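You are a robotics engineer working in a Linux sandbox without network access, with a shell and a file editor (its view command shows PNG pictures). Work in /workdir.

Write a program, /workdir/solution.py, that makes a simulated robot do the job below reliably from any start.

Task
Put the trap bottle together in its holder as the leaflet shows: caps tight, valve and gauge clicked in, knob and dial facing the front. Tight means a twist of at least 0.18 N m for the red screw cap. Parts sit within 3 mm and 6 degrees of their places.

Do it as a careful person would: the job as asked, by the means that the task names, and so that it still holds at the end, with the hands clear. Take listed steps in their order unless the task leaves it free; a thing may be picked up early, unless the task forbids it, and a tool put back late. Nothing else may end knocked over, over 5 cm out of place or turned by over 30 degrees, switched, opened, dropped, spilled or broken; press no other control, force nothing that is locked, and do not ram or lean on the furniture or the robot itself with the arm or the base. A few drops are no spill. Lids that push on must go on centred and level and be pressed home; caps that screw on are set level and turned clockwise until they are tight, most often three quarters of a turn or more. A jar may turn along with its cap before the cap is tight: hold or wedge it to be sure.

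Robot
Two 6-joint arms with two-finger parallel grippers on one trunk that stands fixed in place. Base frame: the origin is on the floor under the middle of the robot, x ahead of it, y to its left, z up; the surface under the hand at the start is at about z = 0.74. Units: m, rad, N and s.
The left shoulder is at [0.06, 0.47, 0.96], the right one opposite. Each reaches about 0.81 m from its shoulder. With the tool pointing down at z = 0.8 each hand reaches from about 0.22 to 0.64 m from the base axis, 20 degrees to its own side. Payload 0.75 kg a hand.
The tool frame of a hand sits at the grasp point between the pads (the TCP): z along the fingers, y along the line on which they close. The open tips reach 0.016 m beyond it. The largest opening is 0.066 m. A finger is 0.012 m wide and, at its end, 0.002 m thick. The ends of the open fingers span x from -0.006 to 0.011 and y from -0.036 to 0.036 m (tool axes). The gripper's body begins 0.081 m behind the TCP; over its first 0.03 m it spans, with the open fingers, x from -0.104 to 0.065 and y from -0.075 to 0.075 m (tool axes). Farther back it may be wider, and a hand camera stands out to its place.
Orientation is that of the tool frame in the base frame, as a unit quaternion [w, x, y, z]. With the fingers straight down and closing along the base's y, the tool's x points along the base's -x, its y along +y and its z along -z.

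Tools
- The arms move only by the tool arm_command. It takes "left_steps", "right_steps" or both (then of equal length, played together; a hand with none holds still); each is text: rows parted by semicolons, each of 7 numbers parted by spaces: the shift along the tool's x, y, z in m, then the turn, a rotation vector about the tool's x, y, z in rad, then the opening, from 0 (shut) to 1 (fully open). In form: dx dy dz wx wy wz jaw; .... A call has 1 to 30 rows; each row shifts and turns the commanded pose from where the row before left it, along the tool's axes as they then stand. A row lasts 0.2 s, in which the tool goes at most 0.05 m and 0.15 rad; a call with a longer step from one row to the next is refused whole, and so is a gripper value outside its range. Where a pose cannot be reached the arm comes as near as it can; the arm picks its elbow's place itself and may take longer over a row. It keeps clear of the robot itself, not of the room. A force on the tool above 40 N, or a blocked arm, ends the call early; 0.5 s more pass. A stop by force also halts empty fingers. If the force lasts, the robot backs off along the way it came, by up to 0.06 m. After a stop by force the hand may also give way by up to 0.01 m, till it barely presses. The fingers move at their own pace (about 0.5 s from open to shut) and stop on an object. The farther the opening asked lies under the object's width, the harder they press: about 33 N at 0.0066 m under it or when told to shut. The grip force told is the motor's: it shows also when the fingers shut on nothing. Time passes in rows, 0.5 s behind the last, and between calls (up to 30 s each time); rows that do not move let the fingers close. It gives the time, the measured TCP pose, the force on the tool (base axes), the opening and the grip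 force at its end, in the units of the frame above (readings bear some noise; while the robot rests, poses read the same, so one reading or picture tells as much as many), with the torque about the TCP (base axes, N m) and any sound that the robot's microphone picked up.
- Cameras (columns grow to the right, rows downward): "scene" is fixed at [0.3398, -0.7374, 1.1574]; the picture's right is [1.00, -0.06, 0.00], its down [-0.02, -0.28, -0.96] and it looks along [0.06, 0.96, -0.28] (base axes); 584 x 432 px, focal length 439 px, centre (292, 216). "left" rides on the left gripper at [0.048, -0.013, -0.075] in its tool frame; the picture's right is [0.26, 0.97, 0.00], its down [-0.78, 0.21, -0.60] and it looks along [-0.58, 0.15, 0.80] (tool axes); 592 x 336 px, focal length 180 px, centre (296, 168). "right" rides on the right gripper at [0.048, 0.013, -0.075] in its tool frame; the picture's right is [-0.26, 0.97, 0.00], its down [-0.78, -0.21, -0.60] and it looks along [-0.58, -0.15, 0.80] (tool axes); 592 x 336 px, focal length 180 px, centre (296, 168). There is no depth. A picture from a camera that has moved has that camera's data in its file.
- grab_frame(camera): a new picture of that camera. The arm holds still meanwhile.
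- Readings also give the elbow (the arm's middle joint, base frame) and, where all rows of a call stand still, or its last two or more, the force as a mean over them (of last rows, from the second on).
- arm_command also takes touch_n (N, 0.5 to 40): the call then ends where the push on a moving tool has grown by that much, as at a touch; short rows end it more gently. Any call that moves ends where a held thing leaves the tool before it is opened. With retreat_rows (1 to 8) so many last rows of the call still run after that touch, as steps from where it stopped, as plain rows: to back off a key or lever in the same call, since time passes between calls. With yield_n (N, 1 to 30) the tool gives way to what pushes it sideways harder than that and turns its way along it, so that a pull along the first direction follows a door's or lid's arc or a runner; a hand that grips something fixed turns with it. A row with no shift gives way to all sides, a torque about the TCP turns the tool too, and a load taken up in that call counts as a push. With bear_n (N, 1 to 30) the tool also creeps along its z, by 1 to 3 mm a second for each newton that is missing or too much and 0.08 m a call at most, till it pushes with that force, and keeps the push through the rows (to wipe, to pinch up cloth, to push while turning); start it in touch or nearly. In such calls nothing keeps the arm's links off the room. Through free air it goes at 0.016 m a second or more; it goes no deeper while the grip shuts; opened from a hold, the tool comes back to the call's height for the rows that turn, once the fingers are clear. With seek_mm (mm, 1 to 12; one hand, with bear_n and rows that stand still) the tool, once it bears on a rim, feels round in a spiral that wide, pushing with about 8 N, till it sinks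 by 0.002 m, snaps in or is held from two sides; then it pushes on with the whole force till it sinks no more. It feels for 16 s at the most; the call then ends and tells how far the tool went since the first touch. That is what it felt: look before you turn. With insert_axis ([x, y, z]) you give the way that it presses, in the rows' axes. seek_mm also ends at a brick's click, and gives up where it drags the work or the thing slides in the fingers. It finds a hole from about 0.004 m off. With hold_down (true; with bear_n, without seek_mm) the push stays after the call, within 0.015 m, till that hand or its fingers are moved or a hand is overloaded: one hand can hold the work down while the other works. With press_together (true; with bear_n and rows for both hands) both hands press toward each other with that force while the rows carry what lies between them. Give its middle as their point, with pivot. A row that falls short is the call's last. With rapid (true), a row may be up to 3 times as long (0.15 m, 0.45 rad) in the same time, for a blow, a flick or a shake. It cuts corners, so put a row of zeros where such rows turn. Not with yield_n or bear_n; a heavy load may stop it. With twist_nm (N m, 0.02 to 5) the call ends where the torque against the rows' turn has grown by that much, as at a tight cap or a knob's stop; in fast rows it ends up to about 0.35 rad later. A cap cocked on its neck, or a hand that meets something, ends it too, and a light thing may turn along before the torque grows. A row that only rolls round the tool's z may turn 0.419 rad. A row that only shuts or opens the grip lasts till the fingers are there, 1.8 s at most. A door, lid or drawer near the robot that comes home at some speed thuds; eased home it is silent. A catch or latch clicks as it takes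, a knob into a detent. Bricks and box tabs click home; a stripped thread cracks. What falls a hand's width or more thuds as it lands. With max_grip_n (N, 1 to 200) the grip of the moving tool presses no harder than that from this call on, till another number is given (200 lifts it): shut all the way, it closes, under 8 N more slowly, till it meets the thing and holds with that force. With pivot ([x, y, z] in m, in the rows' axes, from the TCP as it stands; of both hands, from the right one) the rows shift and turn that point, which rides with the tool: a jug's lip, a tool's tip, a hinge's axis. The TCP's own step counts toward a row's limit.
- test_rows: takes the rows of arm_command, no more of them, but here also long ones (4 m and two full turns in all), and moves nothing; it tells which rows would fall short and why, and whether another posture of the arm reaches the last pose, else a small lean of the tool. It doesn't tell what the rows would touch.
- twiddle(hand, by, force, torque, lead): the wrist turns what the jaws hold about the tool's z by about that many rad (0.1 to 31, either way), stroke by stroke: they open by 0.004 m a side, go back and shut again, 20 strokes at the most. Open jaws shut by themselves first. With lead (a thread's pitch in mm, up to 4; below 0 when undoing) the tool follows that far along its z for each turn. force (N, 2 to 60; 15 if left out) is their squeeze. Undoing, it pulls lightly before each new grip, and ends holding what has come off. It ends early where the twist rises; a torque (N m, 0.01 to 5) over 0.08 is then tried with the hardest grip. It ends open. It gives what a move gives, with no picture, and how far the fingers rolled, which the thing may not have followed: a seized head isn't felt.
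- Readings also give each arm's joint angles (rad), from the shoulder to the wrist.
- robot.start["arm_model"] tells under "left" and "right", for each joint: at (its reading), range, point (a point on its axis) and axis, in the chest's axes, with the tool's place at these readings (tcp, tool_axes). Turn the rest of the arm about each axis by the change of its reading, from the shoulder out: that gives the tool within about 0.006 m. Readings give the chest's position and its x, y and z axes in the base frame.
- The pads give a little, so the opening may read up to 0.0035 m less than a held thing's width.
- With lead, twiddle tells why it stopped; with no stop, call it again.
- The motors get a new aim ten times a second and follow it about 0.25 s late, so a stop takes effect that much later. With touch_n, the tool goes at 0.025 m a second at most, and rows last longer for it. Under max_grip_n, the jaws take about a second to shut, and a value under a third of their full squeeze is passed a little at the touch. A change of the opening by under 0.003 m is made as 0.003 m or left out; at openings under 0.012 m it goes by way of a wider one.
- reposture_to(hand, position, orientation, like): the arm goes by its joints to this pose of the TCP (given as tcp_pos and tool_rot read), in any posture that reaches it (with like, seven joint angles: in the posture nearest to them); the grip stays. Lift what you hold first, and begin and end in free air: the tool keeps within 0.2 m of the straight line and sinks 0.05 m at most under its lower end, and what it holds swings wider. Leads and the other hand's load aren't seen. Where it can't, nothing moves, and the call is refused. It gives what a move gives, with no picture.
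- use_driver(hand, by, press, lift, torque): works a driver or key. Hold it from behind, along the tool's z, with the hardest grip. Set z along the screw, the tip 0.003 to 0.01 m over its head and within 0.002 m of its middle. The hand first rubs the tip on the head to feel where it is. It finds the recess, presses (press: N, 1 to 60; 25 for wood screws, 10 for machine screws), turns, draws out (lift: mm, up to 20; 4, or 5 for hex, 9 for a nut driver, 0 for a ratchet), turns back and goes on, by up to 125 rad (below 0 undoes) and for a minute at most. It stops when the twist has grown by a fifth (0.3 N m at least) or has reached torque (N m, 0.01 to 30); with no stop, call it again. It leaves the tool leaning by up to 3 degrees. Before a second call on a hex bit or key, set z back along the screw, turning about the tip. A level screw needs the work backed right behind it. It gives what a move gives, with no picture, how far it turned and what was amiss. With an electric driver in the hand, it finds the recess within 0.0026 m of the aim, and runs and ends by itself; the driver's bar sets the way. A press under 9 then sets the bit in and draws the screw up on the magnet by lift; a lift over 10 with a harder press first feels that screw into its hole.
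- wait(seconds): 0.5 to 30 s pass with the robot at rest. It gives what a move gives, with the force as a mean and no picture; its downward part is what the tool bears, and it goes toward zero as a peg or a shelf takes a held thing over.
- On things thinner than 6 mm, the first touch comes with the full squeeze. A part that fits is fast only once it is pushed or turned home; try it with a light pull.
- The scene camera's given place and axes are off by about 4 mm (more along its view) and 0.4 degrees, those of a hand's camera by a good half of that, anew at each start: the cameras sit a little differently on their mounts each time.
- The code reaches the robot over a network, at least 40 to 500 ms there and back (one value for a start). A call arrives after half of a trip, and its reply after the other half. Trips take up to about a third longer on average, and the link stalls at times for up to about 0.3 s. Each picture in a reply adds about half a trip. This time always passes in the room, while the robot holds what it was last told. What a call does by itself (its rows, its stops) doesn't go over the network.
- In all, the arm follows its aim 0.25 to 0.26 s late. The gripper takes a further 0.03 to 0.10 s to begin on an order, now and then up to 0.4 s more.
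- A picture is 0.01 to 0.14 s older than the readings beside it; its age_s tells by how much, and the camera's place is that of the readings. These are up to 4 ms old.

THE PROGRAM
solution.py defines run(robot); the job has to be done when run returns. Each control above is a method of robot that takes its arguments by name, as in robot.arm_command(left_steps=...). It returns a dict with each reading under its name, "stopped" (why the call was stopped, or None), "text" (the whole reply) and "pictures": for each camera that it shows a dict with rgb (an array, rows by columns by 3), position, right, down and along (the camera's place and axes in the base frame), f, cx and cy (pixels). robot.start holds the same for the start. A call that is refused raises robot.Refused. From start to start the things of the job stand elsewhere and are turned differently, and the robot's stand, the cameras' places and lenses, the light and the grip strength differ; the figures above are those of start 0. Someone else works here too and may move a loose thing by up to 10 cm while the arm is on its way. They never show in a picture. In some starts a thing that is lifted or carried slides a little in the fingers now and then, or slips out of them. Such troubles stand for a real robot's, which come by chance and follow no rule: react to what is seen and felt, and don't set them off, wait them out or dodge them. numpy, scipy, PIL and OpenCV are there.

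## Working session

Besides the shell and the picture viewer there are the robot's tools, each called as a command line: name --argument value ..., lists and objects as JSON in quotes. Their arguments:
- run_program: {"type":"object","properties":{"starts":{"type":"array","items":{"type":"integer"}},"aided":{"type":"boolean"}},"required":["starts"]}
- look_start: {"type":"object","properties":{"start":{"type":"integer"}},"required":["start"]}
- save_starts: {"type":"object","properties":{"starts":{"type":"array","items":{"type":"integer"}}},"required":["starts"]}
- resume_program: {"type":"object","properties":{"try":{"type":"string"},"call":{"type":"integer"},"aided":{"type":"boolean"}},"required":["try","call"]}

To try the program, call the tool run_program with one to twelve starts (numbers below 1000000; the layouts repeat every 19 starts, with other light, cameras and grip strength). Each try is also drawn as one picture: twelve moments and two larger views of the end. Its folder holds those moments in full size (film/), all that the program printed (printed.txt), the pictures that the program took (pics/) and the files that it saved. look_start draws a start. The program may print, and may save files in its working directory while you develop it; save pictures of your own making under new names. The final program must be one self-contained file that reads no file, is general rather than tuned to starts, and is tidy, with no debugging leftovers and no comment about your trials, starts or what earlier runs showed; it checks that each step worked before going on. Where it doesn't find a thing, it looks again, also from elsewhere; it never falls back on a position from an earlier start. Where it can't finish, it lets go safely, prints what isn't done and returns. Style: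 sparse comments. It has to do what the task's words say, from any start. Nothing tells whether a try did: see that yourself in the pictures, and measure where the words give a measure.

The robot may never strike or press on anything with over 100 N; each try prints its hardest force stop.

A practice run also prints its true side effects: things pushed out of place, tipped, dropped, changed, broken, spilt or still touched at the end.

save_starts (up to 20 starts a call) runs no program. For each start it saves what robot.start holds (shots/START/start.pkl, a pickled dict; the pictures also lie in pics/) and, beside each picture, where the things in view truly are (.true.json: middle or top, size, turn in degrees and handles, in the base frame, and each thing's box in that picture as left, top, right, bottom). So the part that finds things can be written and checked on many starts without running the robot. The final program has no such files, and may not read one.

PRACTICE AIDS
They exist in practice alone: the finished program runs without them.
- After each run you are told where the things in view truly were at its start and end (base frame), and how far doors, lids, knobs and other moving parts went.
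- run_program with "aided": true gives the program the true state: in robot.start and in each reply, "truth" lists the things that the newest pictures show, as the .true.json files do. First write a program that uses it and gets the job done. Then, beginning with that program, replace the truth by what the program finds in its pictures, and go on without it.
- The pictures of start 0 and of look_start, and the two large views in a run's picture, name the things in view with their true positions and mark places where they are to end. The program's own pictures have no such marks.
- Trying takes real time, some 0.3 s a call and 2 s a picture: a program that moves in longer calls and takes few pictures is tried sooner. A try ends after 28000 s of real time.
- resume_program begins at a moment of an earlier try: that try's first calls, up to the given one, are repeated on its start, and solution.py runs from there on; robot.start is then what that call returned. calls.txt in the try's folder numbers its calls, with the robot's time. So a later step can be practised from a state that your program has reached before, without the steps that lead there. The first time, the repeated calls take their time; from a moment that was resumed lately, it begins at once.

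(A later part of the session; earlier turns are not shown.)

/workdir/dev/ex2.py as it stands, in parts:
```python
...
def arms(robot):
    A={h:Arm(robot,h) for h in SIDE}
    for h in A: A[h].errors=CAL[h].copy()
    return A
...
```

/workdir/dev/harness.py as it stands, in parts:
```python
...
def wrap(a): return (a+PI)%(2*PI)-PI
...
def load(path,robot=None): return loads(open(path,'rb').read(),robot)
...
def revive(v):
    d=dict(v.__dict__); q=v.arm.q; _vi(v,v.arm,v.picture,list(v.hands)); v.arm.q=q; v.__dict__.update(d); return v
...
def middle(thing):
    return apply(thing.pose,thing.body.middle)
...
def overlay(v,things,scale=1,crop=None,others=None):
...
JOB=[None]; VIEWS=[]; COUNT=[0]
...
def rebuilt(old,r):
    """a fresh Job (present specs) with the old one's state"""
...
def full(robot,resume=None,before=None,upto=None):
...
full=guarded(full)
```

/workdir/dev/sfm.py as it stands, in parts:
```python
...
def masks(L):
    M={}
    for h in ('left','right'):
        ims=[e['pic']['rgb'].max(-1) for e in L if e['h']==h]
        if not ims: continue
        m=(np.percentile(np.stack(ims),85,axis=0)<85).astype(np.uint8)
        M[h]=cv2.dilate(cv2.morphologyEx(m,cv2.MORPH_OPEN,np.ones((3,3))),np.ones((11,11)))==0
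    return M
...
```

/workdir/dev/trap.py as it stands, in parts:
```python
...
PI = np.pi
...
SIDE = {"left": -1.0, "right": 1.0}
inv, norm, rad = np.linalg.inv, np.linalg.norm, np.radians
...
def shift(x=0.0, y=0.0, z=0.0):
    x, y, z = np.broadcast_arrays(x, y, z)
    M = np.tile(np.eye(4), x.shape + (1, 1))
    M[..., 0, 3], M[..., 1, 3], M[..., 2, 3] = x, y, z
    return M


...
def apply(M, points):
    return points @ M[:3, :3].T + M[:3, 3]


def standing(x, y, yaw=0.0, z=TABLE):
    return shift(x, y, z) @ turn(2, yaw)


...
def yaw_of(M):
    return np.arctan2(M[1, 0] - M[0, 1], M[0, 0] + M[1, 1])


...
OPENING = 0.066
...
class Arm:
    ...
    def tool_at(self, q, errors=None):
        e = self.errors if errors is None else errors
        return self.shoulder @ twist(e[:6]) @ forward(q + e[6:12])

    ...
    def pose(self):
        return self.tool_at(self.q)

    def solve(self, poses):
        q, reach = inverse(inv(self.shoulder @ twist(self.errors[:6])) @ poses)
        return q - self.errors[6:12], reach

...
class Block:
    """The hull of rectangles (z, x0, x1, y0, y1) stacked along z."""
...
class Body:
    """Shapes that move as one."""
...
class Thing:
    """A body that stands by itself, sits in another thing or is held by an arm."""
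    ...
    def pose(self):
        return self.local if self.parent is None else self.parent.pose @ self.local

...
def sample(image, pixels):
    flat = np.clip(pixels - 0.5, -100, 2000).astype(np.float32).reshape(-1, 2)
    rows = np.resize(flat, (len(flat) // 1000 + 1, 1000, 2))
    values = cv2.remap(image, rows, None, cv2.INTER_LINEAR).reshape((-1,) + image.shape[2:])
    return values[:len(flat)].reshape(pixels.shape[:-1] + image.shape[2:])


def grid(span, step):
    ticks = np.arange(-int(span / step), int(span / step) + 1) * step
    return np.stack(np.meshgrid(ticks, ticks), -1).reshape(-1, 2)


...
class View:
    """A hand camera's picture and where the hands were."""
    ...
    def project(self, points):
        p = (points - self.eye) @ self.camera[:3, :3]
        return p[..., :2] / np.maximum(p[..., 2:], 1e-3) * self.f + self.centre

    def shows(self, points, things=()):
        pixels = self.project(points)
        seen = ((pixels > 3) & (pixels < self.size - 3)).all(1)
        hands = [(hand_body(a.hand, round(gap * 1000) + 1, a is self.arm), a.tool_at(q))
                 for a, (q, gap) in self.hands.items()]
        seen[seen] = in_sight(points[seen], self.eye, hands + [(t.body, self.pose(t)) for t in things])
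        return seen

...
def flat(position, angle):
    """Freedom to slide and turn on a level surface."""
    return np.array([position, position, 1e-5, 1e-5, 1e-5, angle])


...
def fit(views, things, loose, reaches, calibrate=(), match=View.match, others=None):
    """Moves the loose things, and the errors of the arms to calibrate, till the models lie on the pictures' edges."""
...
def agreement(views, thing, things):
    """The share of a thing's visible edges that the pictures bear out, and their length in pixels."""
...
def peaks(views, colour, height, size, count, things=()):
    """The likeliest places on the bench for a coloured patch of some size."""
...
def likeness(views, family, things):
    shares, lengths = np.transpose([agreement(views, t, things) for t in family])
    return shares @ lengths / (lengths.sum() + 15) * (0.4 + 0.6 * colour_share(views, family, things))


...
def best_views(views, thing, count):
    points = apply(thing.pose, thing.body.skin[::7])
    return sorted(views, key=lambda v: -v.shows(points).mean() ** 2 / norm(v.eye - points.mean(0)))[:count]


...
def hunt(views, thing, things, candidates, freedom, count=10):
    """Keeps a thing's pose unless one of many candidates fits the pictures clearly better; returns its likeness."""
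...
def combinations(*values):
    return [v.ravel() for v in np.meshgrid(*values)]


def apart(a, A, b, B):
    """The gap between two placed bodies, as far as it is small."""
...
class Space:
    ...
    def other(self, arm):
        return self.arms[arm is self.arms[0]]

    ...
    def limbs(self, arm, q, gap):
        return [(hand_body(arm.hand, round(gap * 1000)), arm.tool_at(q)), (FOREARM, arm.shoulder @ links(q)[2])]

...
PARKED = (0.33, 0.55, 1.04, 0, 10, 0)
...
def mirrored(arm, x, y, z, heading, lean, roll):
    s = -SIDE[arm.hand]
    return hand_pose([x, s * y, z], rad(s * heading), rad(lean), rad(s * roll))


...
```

View /workdir/v/tops.png

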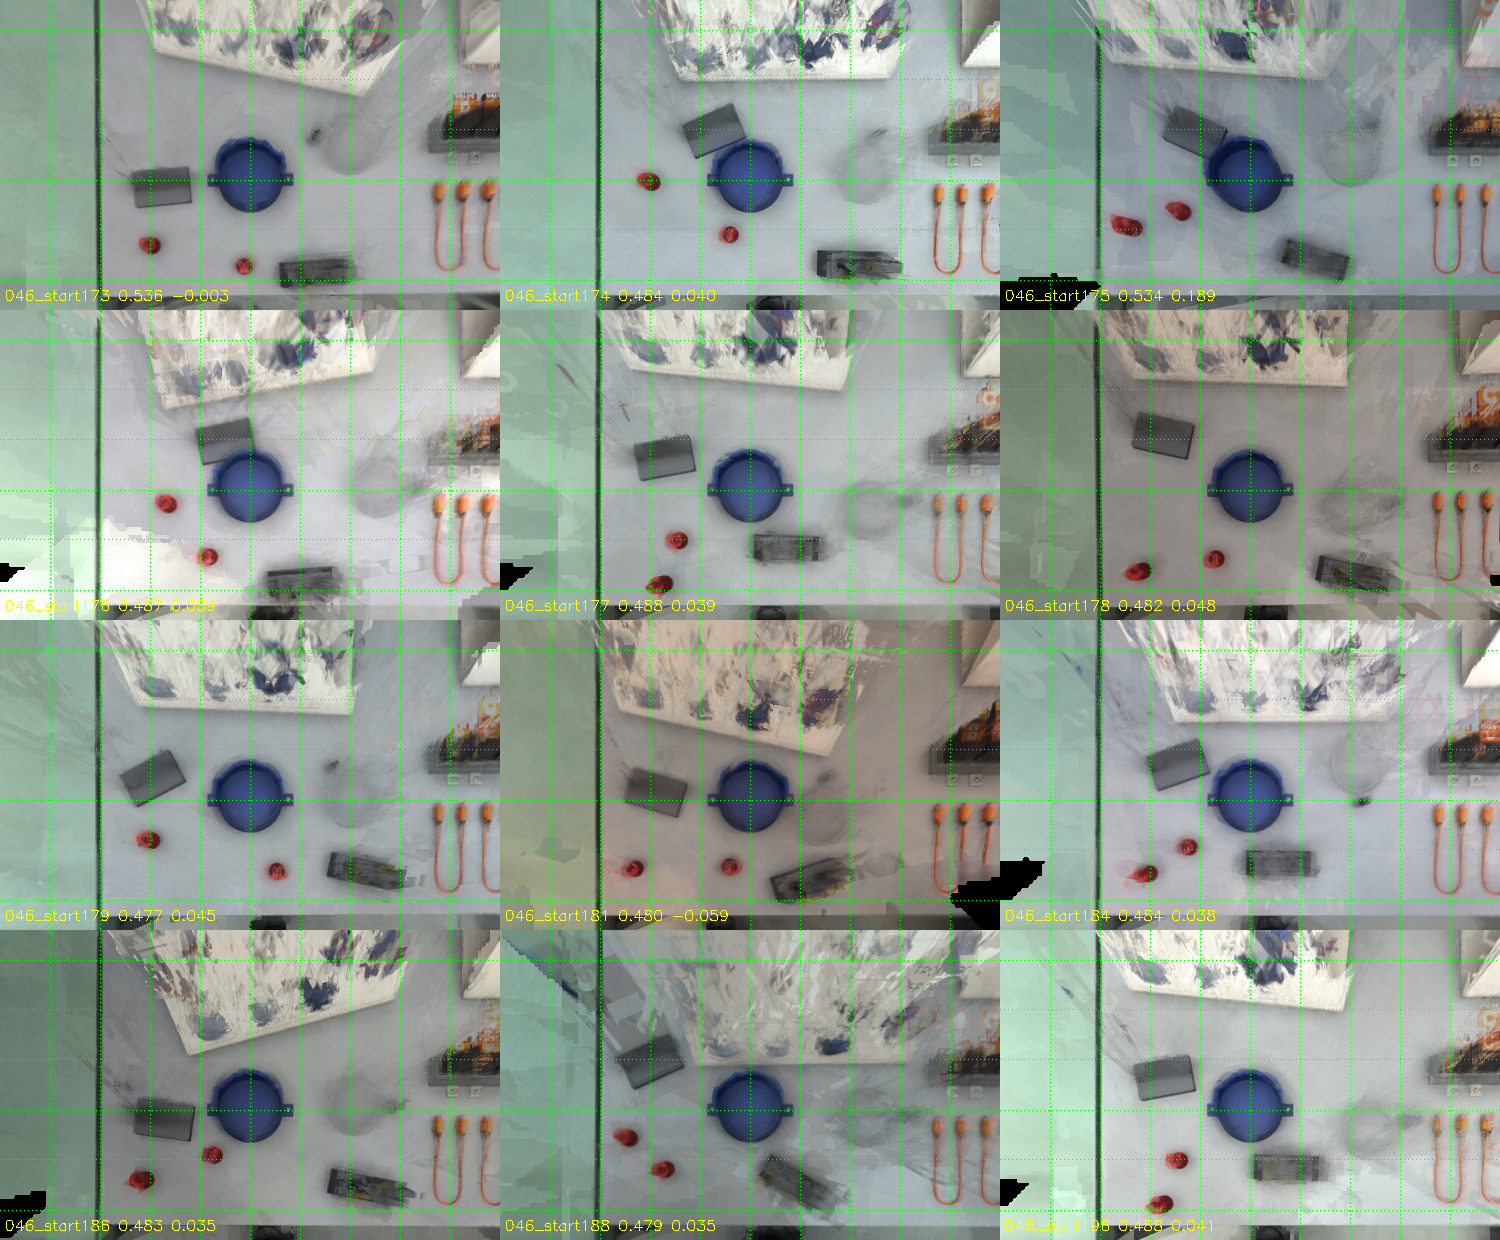

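```bash
cd /workdir; cat > dev/t56.py <<'E'
from harness import *
job,views,part=load('/workdir/runs/048_start200/search_505.pkl')
j2,v2,_=load('/workdir/runs/048_start200/survey_38.pkl')
views=[revive(v) for v in v2+views]
def tent(w,d,h,t=None):
    t=d/2 if t is None else t
    return Body(Block((0,-d,0,-w/2,w/2),(h,-t-0.0005,-t+0.0005,-w/2,w/2)))
L=Thing('leaflet',tent(0.42,0.186,0.28))
hx,hy=job.holder.pose[:2,3]
L.local=standing(hx+0.132,hy+0.052,PI-0.21)
near=best_views(views,L,12)
for r in ([10,8,6,4,2],[2,1,0]): fit(near,[L],{L:flat(0.02,0.1)},r)
print(L.local[:2,3]-[hx,hy],yaw_of(L.local),likeness(near,[L],[L]))
ims=[overlay(v,[L]) for v in near[:9]]
cv2.imwrite('/workdir/v/leaf.png',np.vstack([np.hstack(ims[k:k+3]) for k in range(0,9,3)])[...,::-1])
E
cd dev; python t56.py 2>&1 | tail -3
```

```text
[0.1 0.1] 2.92361341026853 0.1953106885173804
```

View /workdir/v/leaf.png

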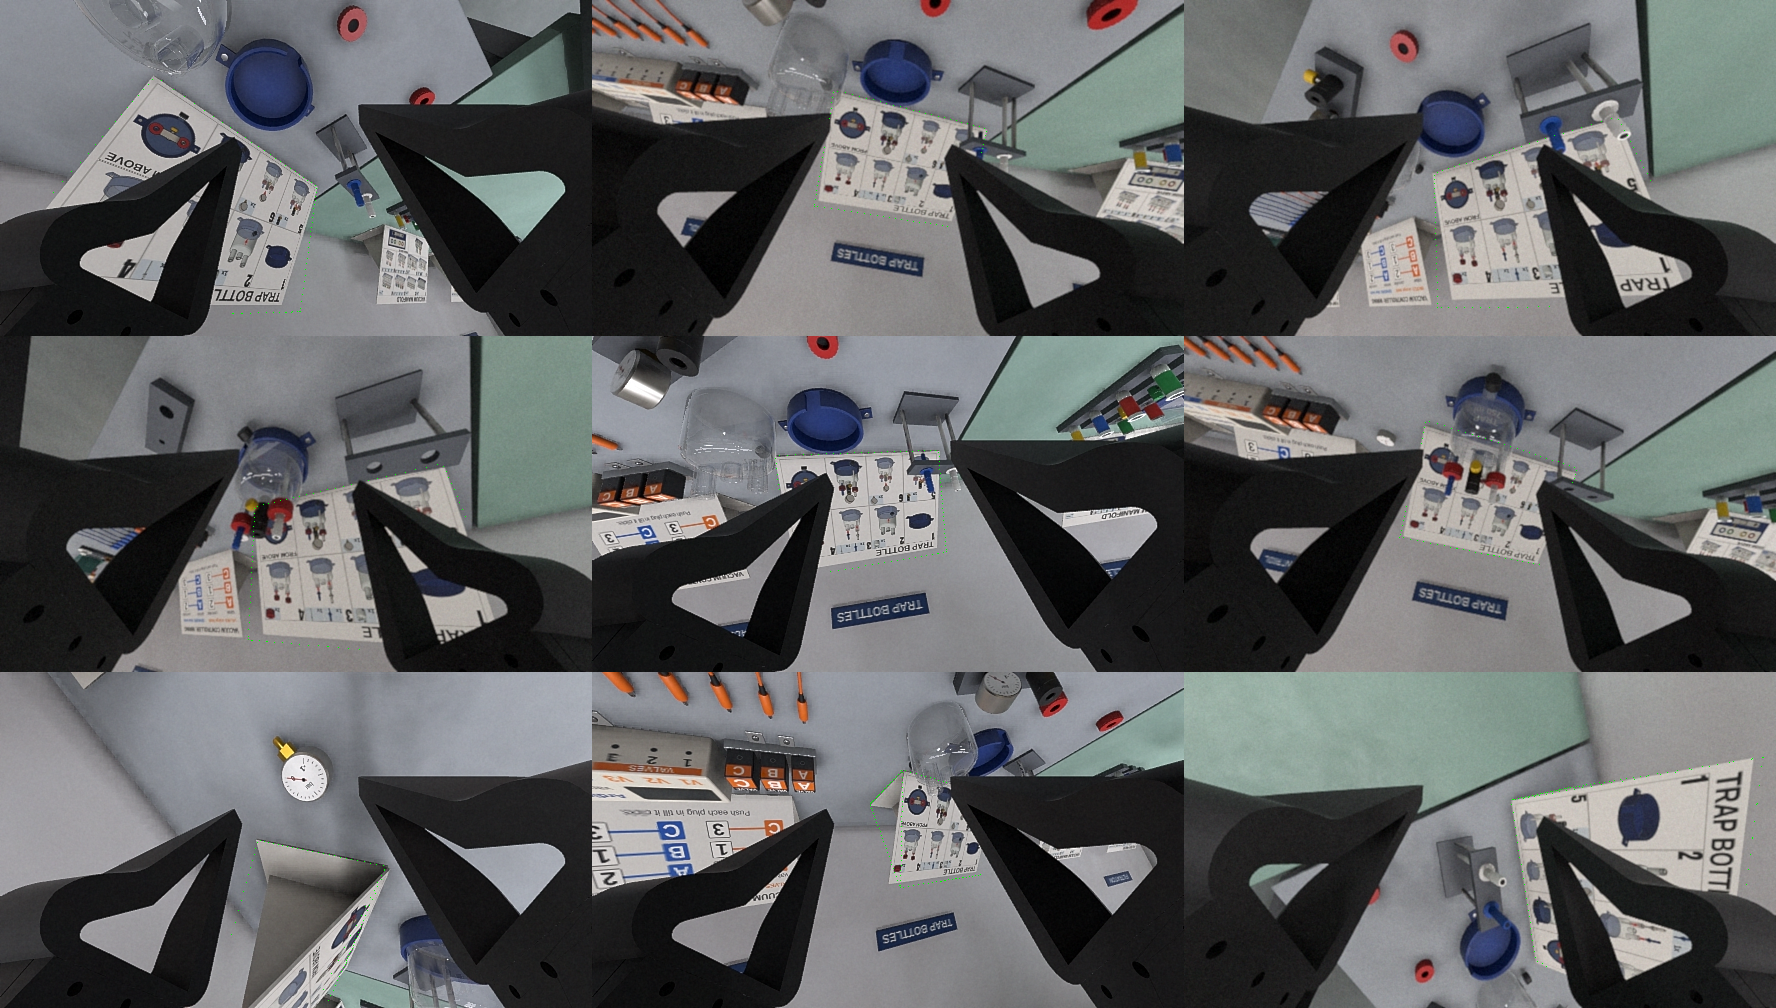

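```bash
cd /workdir; cat > dev/t57.py <<'E'
from harness import *
np.set_printoptions(precision=4)
job,views,part=load('/workdir/runs/048_start200/search_505.pkl')
j2,v2,_=load('/workdir/runs/048_start200/survey_38.pkl')
views=[revive(v) for v in v2+views]
def tent(w,d,h,t): return Body(Block((0,-d,0,-w/2,w/2),(h,-t-0.0005,-t+0.0005,-w/2,w/2)))
L=Thing('leaflet',tent(0.42,0.186,0.28,0.09))
hx,hy=job.holder.pose[:2,3]
L.local=standing(hx+0.132,hy+0.052,PI-0.21)
near=best_views(views,L,20)
for r in ([10,8,6,4,2],[2,1,0]): fit(near,[L],{L:flat(0.02,0.1)},r)
res=[]
for h in np.arange(0.2,0.3,0.006):
    for t in np.arange(0.09,0.22,0.006):
        L.body=tent(0.42,0.186,h,t); res.append((agreement(near[:10],L,[L])[0],h,t))
print(sorted(res)[-3:])
p=np.array([0.42,0.186,*max(res)[1:]])
for it in range(3):
    for k in range(4):
        best=[]
        for d in np.arange(-4,5)*0.002/(1+it):
            q=p.copy(); q[k]+=d; L.body=tent(*q); best.append((agreement(near,L,[L])[0],d))
        p[k]+=max(best)[1]
    L.body=tent(*p); fit(near,[L],{L:flat(0.02,0.1)},[3,1,0]); print(p,agreement(near,L,[L]),L.local[:2,3]-[hx,hy])
ims=[overlay(v,[L]) for v in near[:9]]
cv2.imwrite('/workdir/v/leaf.png',np.vstack([np.hstack(ims[k:k+3]) for k in range(0,9,3)])[...,::-1])
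E
cd dev; time python t57.py 2>&1 | tail -5
```

```text
[(np.float64(0.38606348674741053), np.float64(0.26600000000000007), np.float64(0.13200000000000003)), (np.float64(0.4147047206125167), np.float64(0.26600000000000007), np.float64(0.13800000000000004)), (np.float64(0.434256165519191), np.float64(0.26600000000000007), np.float64(0.14400000000000004))]
[0.422 0.186 0.266 0.144] (np.float64(0.6222276915214444), np.float64(5659.727851167481)) [0.1335 0.0531]
[0.422 0.182 0.266 0.145] (np.float64(0.6267676899459264), np.float64(5658.640502777163)) [0.1336 0.0531]
[0.4227 0.184  0.266  0.1457] (np.float64(0.6344774625277475), np.float64(5661.446800636825)) [0.1337 0.0533]
real	0m6.740s
user	0m7.176s
sys	0m0.220s
```

```bash
cd /workdir; nproc; cat > dev/t58.py <<'E'
from harness import *
import glob
from multiprocessing import Pool
np.set_printoptions(precision=3)
trap.note=lambda *a:None
LEAF=Body(Block((0,-0.184,0,-0.211,0.211),(0.266,-0.146,-0.145,-0.211,0.211)))
def one(f):
    try: job,views,_=load(f)
    except Exception as e: return f+' x'
    views=[revive(v) for v in views]
    t0=time.time()
    L=Thing('leaflet',LEAF)
    poses=job.holder.pose@standing(*combinations(np.arange(-0.28,-0.06,0.007),np.arange(-0.16,0.17,0.012),np.arange(-0.36,0.37,0.03)),0)
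    L.local=job.holder.pose@shift(-0.17)
    known=job.space.known()
    near=best_views(views,L,8)
    s=hunt(near,L,known+[L],poses,flat(0.02,0.1))
    M=inv(job.holder.pose)@L.local
    t1=time.time()-t0
    # how near did the hands get
    run=os.path.dirname(f); gmin=(9,)
    if os.path.exists(run+'/sent.pkl'):
        S=pickle.load(open(run+'/sent.pkl','rb')); arms={a.hand:a for a in job.arms}
        for e in S:
            a=arms[e['hand']]
            for q in list(e['aims'][::2]-e['sag'])+[e['q']]:
                if a.tool_at(q)[0,3]<job.holder.pose[0,3]-0.08: continue
                g=min(apart(b,B,LEAF,L.local) for b,B in job.space.limbs(a,q,e['gap']))
                if g<gmin[0]: gmin=(round(g,4),e['n'],e['hand'],[c for c in e['caller'] if c not in('track','follow','line','travel')][-2:])
    return '%s layout %d like %.2f x %.3f y %.3f yaw %.0f t %.1f nearest %s'%(run.split('/')[-1],int(run.split('start')[-1])%19,s,-M[0,3],-M[1,3],np.degrees(yaw_of(M)),t1,gmin)
fs=sorted(glob.glob('/workdir/runs/04[2-8]*/survey_*.pkl'))
with Pool(4) as p:
    for r in p.imap(one,fs): print(r,flush=True)
E
cd dev; time OMP_NUM_THREADS=1 python t58.py 2>&1 | tail -45
```

```text
2
042_start149 layout 16 like 0.45 x 0.160 y -0.055 yaw -2 t 9.7 nearest (np.float64(0.04), 4, 'left', ['survey', 'tour'])
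042_start150 layout 17 like 0.42 x 0.095 y -0.102 yaw 1 t 9.1 nearest (np.float64(0.034), 41, 'right', ['take', 'reach'])
042_start151 layout 18 like 0.47 x 0.207 y -0.029 yaw -5 t 10.4 nearest (0.04, 1, 'right', ['tour', 'park'])
042_start152 layout 0 like 0.44 x 0.201 y -0.121 yaw 11 t 10.0 nearest (0.04, 1, 'right', ['tour', 'park'])
042_start153 layout 1 like 0.49 x 0.153 y -0.098 yaw 1 t 10.0 nearest (np.float64(0.04), 1, 'right', ['tour', 'park'])
042_start154 layout 2 like 0.42 x 0.215 y -0.020 yaw -13 t 7.4 nearest (0.04, 8, 'left', ['survey', 'tour'])
042_start155 layout 3 like 0.46 x 0.203 y -0.065 yaw 1 t 9.5 nearest (0.04, 4, 'left', ['survey', 'tour'])
042_start156 layout 4 like 0.44 x 0.220 y 0.065 yaw -4 t 10.2 nearest (0.04, 8, 'left', ['survey', 'tour'])
042_start157 layout 5 like 0.45 x 0.202 y -0.036 yaw 11 t 9.7 nearest (np.float64(0.04), 4, 'left', ['survey', 'tour'])
042_start158 layout 6 like 0.46 x 0.222 y 0.027 yaw -6 t 9.1 nearest (np.float64(0.04), 4, 'left', ['survey', 'tour'])
042_start159 layout 7 like 0.48 x 0.218 y 0.016 yaw -3 t 9.5 nearest (0.04, 1, 'right', ['tour', 'park'])
042_start160 layout 8 like 0.48 x 0.170 y 0.000 yaw -0 t 7.9 nearest (np.float64(0.04), 4, 'left', ['survey', 'tour'])
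046_start173 layout 2 like 0.48 x 0.214 y -0.021 yaw -13 t 9.6 nearest (0.04, 8, 'left', ['survey', 'tour'])
046_start174 layout 3 like 0.44 x 0.203 y -0.065 yaw 1 t 9.5 nearest (0.04, 4, 'left', ['survey', 'tour'])
046_start175 layout 4 like 0.44 x 0.220 y 0.065 yaw -4 t 11.1 nearest (0.04, 8, 'left', ['survey', 'tour'])
046_start176 layout 5 like 0.46 x 0.202 y -0.036 yaw 11 t 10.4 nearest (np.float64(0.04), 4, 'left', ['survey', 'tour'])
046_start177 layout 6 like 0.46 x 0.222 y 0.026 yaw -6 t 10.5 nearest (np.float64(0.04), 4, 'left', ['survey', 'tour'])
046_start178 layout 7 like 0.47 x 0.219 y 0.017 yaw -3 t 6.1 nearest (np.float64(0.04), 4, 'left', ['survey', 'tour'])
046_start179 layout 8 like 0.49 x 0.170 y -0.000 yaw 0 t 10.1 nearest (np.float64(0.04), 4, 'left', ['survey', 'tour'])
046_start181 layout 10 like 0.49 x 0.135 y 0.052 yaw -13 t 10.9 nearest (np.float64(0.04), 4, 'left', ['survey', 'tour'])
046_start184 layout 13 like 0.46 x 0.160 y -0.063 yaw 0 t 9.5 nearest (np.float64(0.04), 4, 'left', ['survey', 'tour'])
046_start186 layout 15 like 0.45 x 0.168 y -0.079 yaw 16 t 8.8 nearest (np.float64(0.04), 4, 'left', ['survey', 'tour'])
046_start188 layout 17 like 0.47 x 0.095 y -0.102 yaw 1 t 8.1 nearest (np.float64(0.0333), 41, 'right', ['take', 'reach'])
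046_start196 layout 6 like 0.44 x 0.222 y 0.027 yaw -6 t 9.2 nearest (np.float64(0.04), 4, 'left', ['survey', 'tour'])
048_start200 layout 10 like 0.46 x 0.134 y 0.053 yaw -13 t 7.0 nearest (np.float64(0.0282), 504, 'right', ['search', 'close_ups'])
048_start204 layout 14 like 0.47 x 0.146 y 0.001 yaw 4 t 6.4 nearest (0.04, 1, 'right', ['tour', 'park'])
048_start208 layout 18 like 0.46 x 0.208 y -0.029 yaw -5 t 6.0 nearest (np.float64(0.04), 4, 'left', ['survey', 'tour'])
real	1m30.967s
user	2m35.800s
sys	0m20.780s
```

```bash
cd /workdir; cat >> dev/harness.py <<'E'
def saved_views(run,job,lo,hi):
    """views rebuilt from a run's pictures, the other arm taken as parked"""
    import glob,json
    from PIL import Image
    out=[]
    for f in sorted(glob.glob('/workdir/runs/%s/pics/*.json'%run)):
        n,hand=os.path.basename(f)[:-5].split('_')[:2]
        if hand not in SIDE or not lo<=int(n)<=hi: continue
        p=json.load(open(f)); p['rgb']=np.array(Image.open(f[:-5]+'.png').convert('RGB'))
        arm=[a for a in job.arms if a.hand==hand][0]; o=job.space.other(arm)
        o.q=o.solve(mirrored(o,*PARKED))[0]; o.gap=arm.gap=OPENING
        out.append(View(arm,p,job.arms)); out[-1].n=int(n)
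    return out
E
ls runs/047_start200/pics/*.png | xargs -n1 basename | awk -F_ '$1>440' | tr '\n' ' ' | sed 's/.png//g' | cut -c1-700; echo; ls runs/047_start204/pics/*.png | xargs -n1 basename | awk -F_ '$1>440' | tr '\n' ' '| sed 's/.png//g' | cut -c1-700
cat > dev/t59.py <<'E'
from harness import *
class R: n=0; clock=0
rows=[]
for run,st,at in (('047_start200','048_start200/stage_454.pkl',(0.38,-0.386,0.761)),('047_start204','048_start204/stage_458.pkl',(0.282,-0.132,0.762))):
    job=rebuilt(load('/workdir/runs/'+st),R()); JOB[0]=job
    views=saved_views(run,job,490,9999)
    at=np.array(at)
    views=[v for v in views if v.shows(at[None])[0]]
    views.sort(key=lambda v:norm(v.eye-at))
    keep=[]
    for v in views:
        if all(norm(v.eye-k.eye)>0.02 for k in keep): keep.append(v)
    print(run,[(v.n,round(norm(v.eye-at),2)) for v in keep])
    ims=[overlay(v,[],3,(at,45)) for v in keep[:6]]
    rows.append(np.hstack(ims+[0*ims[0]]*(6-len(ims))))
cv2.imwrite('/workdir/v/g4.png',np.vstack(rows)[...,::-1])
E
cd dev; python t59.py
```

```text
445_right 447_right 452_right 453_left 472_right 473_left 478_right 480_right 500_left 502_left 504_left 508_right 510_right 513_right 517_left 519_left 522_left 525_left 527_left 529_left 531_left 533_left 535_left 537_left 539_left 541_left 544_right 546_right 548_right 550_right 553_right 555_right 557_right 559_right 561_right 563_right 567_right 569_right 572_left 574_left 577_left 579_left 581_left 583_left 585_left 587_left 589_left 592_right 594_right 596_right 598_right 600_right 602_right 604_right 606_right 614_left 616_left 618_left 620_left 622_left 624_left 626_left 629_left 631_left 634_right 636_right 638_right 640_right 642_right 644_right 646_right 648_right 650_right 654_l

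441_left 445_left 446_right 465_left 466_right 470_right 472_right 480_right 482_right 494_left 496_left 500_right 502_right 505_right 507_right 510_right 512_right 514_right 517_left 520_left 522_left 524_left 526_left 528_left 530_left 532_left 534_left 537_right 539_right 541_right 543_right 546_right 548_right 550_right 552_right 554_right 556_right 559_right 561_right 564_left 566_left 568_left 570_left 572_left 575_left 577_left 579_left 581_left 584_right 586_right 588_right 590_right 592_right 594_right 596_right 598_right 601_right 603_right 605_right 615_left 617_left 620_left 622_left 624_left 626_left 628_left 630_left 632_left 635_right 637_right 639_right 641_right 643_right 64
047_start200 [(567, np.float64(0.14)), (569, np.float64(0.14)), (563, np.float64(0.14)), (510, np.float64(0.33)), (673, np.float64(0.34)), (596, np.float64(0.38)), (513, np.float64(0.39)), (606, np.float64(0.42)), (508, np.float64(0.49)), (664, np.float64(0.54)), (539, np.float64(0.56)), (631, np.float64(0.74)), (519, np.float64(0.74)), (614, np.float64(0.85)), (525, np.float64(0.86)), (572, np.float64(0.92))]
047_start204 [(605, np.float64(0.13)), (601, np.float64(0.13)), (656, np.float64(0.14)), (561, np.float64(0.14)), (701, np.float64(0.14)), (639, np.float64(0.33)), (689, np.float64(0.36)), (624, np.float64(0.38)), (530, np.float64(0.39)), (532, np.float64(0.4)), (673, np.float64(0.42)), (669, np.float64(0.43)), (598, np.float64(0.43)), (579, np.float64(0.44)), (520, np.float64(0.46)), (534, np.float64(0.59)), (615, np.float64(0.6)), (678, np.float64(0.62)), (661, np.float64(0.67))]
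```

View /workdir/v/g4.png

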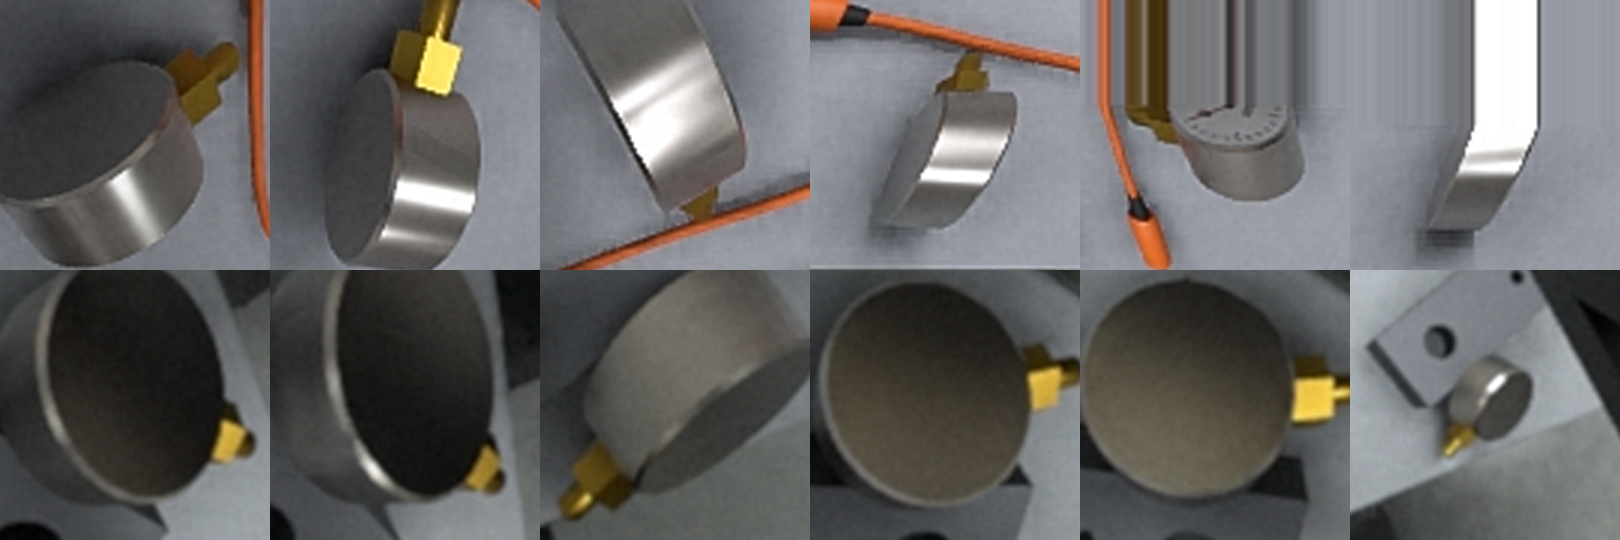

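```bash
cd /workdir; cat > dev/t60.py <<'E'
from harness import *
import glob
from multiprocessing import Pool
trap.note=lambda *a:None
G=grid(0.02,0.001); G=G[norm(G,axis=1)<0.02]
def feats(v,M,side,things):
    P=apply(M,np.c_[np.full(len(G),side*0.0103),G[:,0],G[:,1]+0.033])
    c=P.mean(0); n=M[:3,0]*side; d=norm(v.eye-c); cos=(v.eye-c)@n/d
    if cos<0.2 or d>0.45: return None
    s=v.shows(P+0.001*n,things)
    if s.mean()<0.7: return None
    px=v.project(P[s])
    grey=v.image.mean(2); hp=grey-cv2.GaussianBlur(grey,(0,0),1.5)
    inner=norm(G[s],axis=1)<0.015
    h=sample(hp,px); g=sample(grey,px)
    return side,d,cos,abs(M[2,0]),np.exp(np.median(g))-0.25,h[inner].std(),h.std(),np.percentile(-h[inner],98),sample(v.masks['red'],px).max(),sample(v.masks['bright'],px).mean()
def one(f):
    try: job,views,part=load(f)
    except Exception as e: return []
    g=job.gauge
    if part and part[0].name not in('gauge','valve') or g.local is None or g.lost: return []
    T=[t for v in views for t in v.truth or [] if 'gauge' in t['name']]
    if not T or norm(middle(g)-T[-1]['centre'])>0.012: return []
    if 'search' in f:
        if abs(wrap(yaw_of(g.pose)+PI/2-rad(T[-1]['yaw'])))>0.4: pass
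    out=[]
    for v in views:
        revive(v)
        for side in (-1,1):
            r=feats(v,v.pose(g),side,job.space.known())
            if r: out.append(r+(f.split('/')[-2]+'/'+f.split('/')[-1],v.n))
    return out
fs=[f for k in('survey','confirm','measure','search') for f in glob.glob('/workdir/runs/0[34][0-9]*/%s_*.pkl'%k) if k in('survey','search') or int(f.split('_')[-1][:-4])>330]
print(len(fs))
with Pool(2) as p: R=[r for x in p.imap_unordered(one,fs,8) for r in x]
pickle.dump(R,open('/workdir/dev/faces.pkl','wb')); print(len(R))
E
cd dev; time OMP_NUM_THREADS=1 python t60.py 2>&1 | tail -5
```

```text
1380
596
real	2m1.881s
user	3m45.941s
sys	0m5.501s
```

```bash
cd /workdir/dev; cat > t61.py <<'E'
import pickle,numpy as np
np.set_printoptions(precision=3,suppress=True,linewidth=200)
R=pickle.load(open('faces.pkl','rb')); A=np.array([r[:10] for r in R],float)
names='grey std_in std dark red bright'.split()
for lo,hi in((0,0.17),(0.17,0.3),(0.3,0.45)):
  for c0,c1 in((0.2,0.45),(0.45,1)):
    for side in(1,-1):
        k=(A[:,0]==side)&(A[:,1]>lo)&(A[:,1]<=hi)&(A[:,2]>c0)&(A[:,2]<=c1)
        if k.sum(): print(lo,hi,c0,'dial' if side>0 else 'back','%3d'%k.sum(),' '.join('%s %s'%(n,np.percentile(A[k,4+i],[0,10,50,90,100])) for i,n in enumerate(names) if n in('grey','std_in','std')))
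E
python t61.py
```

```text
0 0.17 0.2 dial   1 grey [1.689 1.689 1.689 1.689 1.689] std_in [0.022 0.022 0.022 0.022 0.022] std [0.026 0.026 0.026 0.026 0.026]
0 0.17 0.2 back   7 grey [0.509 0.595 0.671 0.896 0.951] std_in [0.004 0.004 0.005 0.012 0.014] std [0.005 0.007 0.016 0.019 0.02 ]
0 0.17 0.45 dial 137 grey [0.661 0.886 0.938 1.041 1.559] std_in [0.04  0.042 0.045 0.051 0.071] std [0.032 0.038 0.041 0.046 0.065]
0 0.17 0.45 back   6 grey [0.59  0.705 0.986 1.425 1.517] std_in [0.002 0.003 0.004 0.005 0.006] std [0.003 0.003 0.004 0.007 0.008]
0.17 0.3 0.2 dial  18 grey [0.597 0.665 0.811 1.039 1.139] std_in [0.018 0.023 0.038 0.049 0.063] std [0.02  0.029 0.036 0.053 0.064]
0.17 0.3 0.2 back  43 grey [0.467 0.514 0.601 0.738 0.845] std_in [0.003 0.004 0.011 0.017 0.045] std [0.009 0.011 0.019 0.027 0.045]
0.17 0.3 0.45 dial  97 grey [0.657 0.763 0.903 1.056 1.641] std_in [0.02  0.036 0.053 0.072 0.091] std [0.022 0.031 0.045 0.062 0.078]
0.17 0.3 0.45 back   2 grey [0.574 0.663 1.02  1.377 1.466] std_in [0.002 0.002 0.003 0.004 0.005] std [0.009 0.011 0.015 0.02  0.022]
0.3 0.45 0.2 dial  37 grey [0.508 0.532 0.813 0.963 1.139] std_in [0.021 0.025 0.034 0.045 0.051] std [0.024 0.03  0.036 0.053 0.06 ]
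0.3 0.45 0.2 back 126 grey [0.373 0.488 0.67  0.775 1.756] std_in [0.006 0.008 0.017 0.032 0.055] std [0.008 0.016 0.03  0.041 0.07 ]
0.3 0.45 0.45 dial  29 grey [0.629 0.707 0.849 1.589 1.662] std_in [0.018 0.026 0.046 0.061 0.067] std [0.025 0.034 0.04  0.054 0.066]
0.3 0.45 0.45 back  93 grey [0.516 0.642 0.715 0.831 1.776] std_in [0.001 0.003 0.005 0.009 0.065] std [0.006 0.013 0.018 0.026 0.064]
```

```bash
cd /workdir/dev; cat > t62.py <<'E'
from harness import *
import glob
class R: n=0; clock=0
trap.note=lambda *a:None
def cases():
    for run,st,at,cuts in (('047_start200','048_start200/stage_454.pkl',(0.38,-0.386,0.761),(513,561,569,606)),('047_start204','048_start204/stage_458.pkl',(0.282,-0.132,0.762),(505,514,554,561))):
        job=rebuilt(load('/workdir/runs/'+st),R()); JOB[0]=job
        for hi in cuts: yield '%s<=%d'%(run,hi),job,saved_views(run,job,490,hi),job.gauge,dict(centre=at)
    for f in sorted(glob.glob('/workdir/runs/*/search_*.pkl')):
        try: old,views,part=load(f)
        except Exception: continue
        if part[0].name not in('gauge','valve'): continue
        key='gauge' if part[0].name=='gauge' else 'vent valve'
        T=[t for v in views for t in v.truth or [] if key in t['name']]
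        if not T or T[-1]['centre'][2]<0.7: continue
        job=rebuilt(old,R()); JOB[0]=job
        m=dict(zip(old.arms,job.arms))
        for v in views:
            revive(v); v.arm=m[v.arm]; v.hands={m[a]:x for a,x in v.hands.items()}
        yield '/'.join(f.split('/')[-2:]),job,views,[p for p in job.parts if p.name==part[0].name][0],T[-1]
if __name__=='__main__':
    for name,job,views,part,t in cases():
        part.parent=part.local=None
        known=job.space.known()
        print(name,part.name,len(views),t['centre'],t.get('tilt'),[ [int(norm((p-t['centre'])[:2])*1e3) for p in peaks(views,'yellow',h,0.014,4,known)] for h in (0.01,0.03)],flush=True)
E
time python t62.py 2>&1 | tail -50
```

```text
047_start200<=513 gauge 6 (0.38, -0.386, 0.761) None [[28], [17]]
047_start200<=561 gauge 27 (0.38, -0.386, 0.761) None [[28, 985, 993], [966, 984, 17]]
047_start200<=569 gauge 30 (0.38, -0.386, 0.761) None [[25, 985, 993], [966, 17, 984]]
047_start200<=606 gauge 47 (0.38, -0.386, 0.761) None [[25], [976, 17, 950]]
047_start204<=505 gauge 5 (0.282, -0.132, 0.762) None [[22], [26]]
047_start204<=514 gauge 9 (0.282, -0.132, 0.762) None [[31], [23]]
047_start204<=554 gauge 27 (0.282, -0.132, 0.762) None [[22], [25]]
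047_start204<=561 gauge 30 (0.282, -0.132, 0.762) None [[22], [26]]
031_start102/search_685.pkl valve 9 [0.377, 0.032, 0.751] 90 [[14], [7, 214]]
031_start102/search_803.pkl gauge 9 [0.383, -0.029, 0.751] 90 [[17], [19]]
031_start104/search_589.pkl valve 9 [0.396, 0.135, 0.751] 90 [[15], [16]]
031_start104/search_785.pkl gauge 9 [0.414, 0.006, 0.751] 90 [[16, 300], [20]]
031_start104/search_898.pkl gauge 9 [0.556, -0.177, 0.751] 90 [[21], [30]]
031_start107/search_759.pkl valve 9 [0.327, 0.111, 0.751] 90 [[19], [10, 22]]
031_start107/search_843.pkl gauge 9 [0.521, -0.091, 0.751] 90 [[26], [17]]
031_start110/search_760.pkl valve 9 [0.372, -0.031, 0.751] 90 [[14, 346], [17, 179]]
031_start95/search_889.pkl valve 9 [0.429, -0.051, 0.751] 90 [[16], [18]]
031_start95/search_985.pkl gauge 9 [0.416, -0.295, 0.753] 91 [[24], [17]]
031_start97/search_1037.pkl gauge 44 [0.455, -0.053, 0.769] 123 [[23], [21]]
031_start97/search_1119.pkl gauge 38 [0.455, -0.053, 0.769] 123 [[], [21]]
031_start97/search_812.pkl valve 9 [0.33, 0.045, 0.751] 90 [[18], [16]]
031_start97/search_865.pkl valve 9 [0.342, 0.007, 0.751] 90 [[19], [20]]
042_start160/search_434.pkl valve 9 [0.34, -0.143, 0.782] 0 [[], [18]]
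048_start200/search_505.pkl gauge 9 [0.65, -0.353, 0.751] 90 [[21], [911, 13]]
real	1m8.749s
user	1m44.807s
sys	0m0.702s
```

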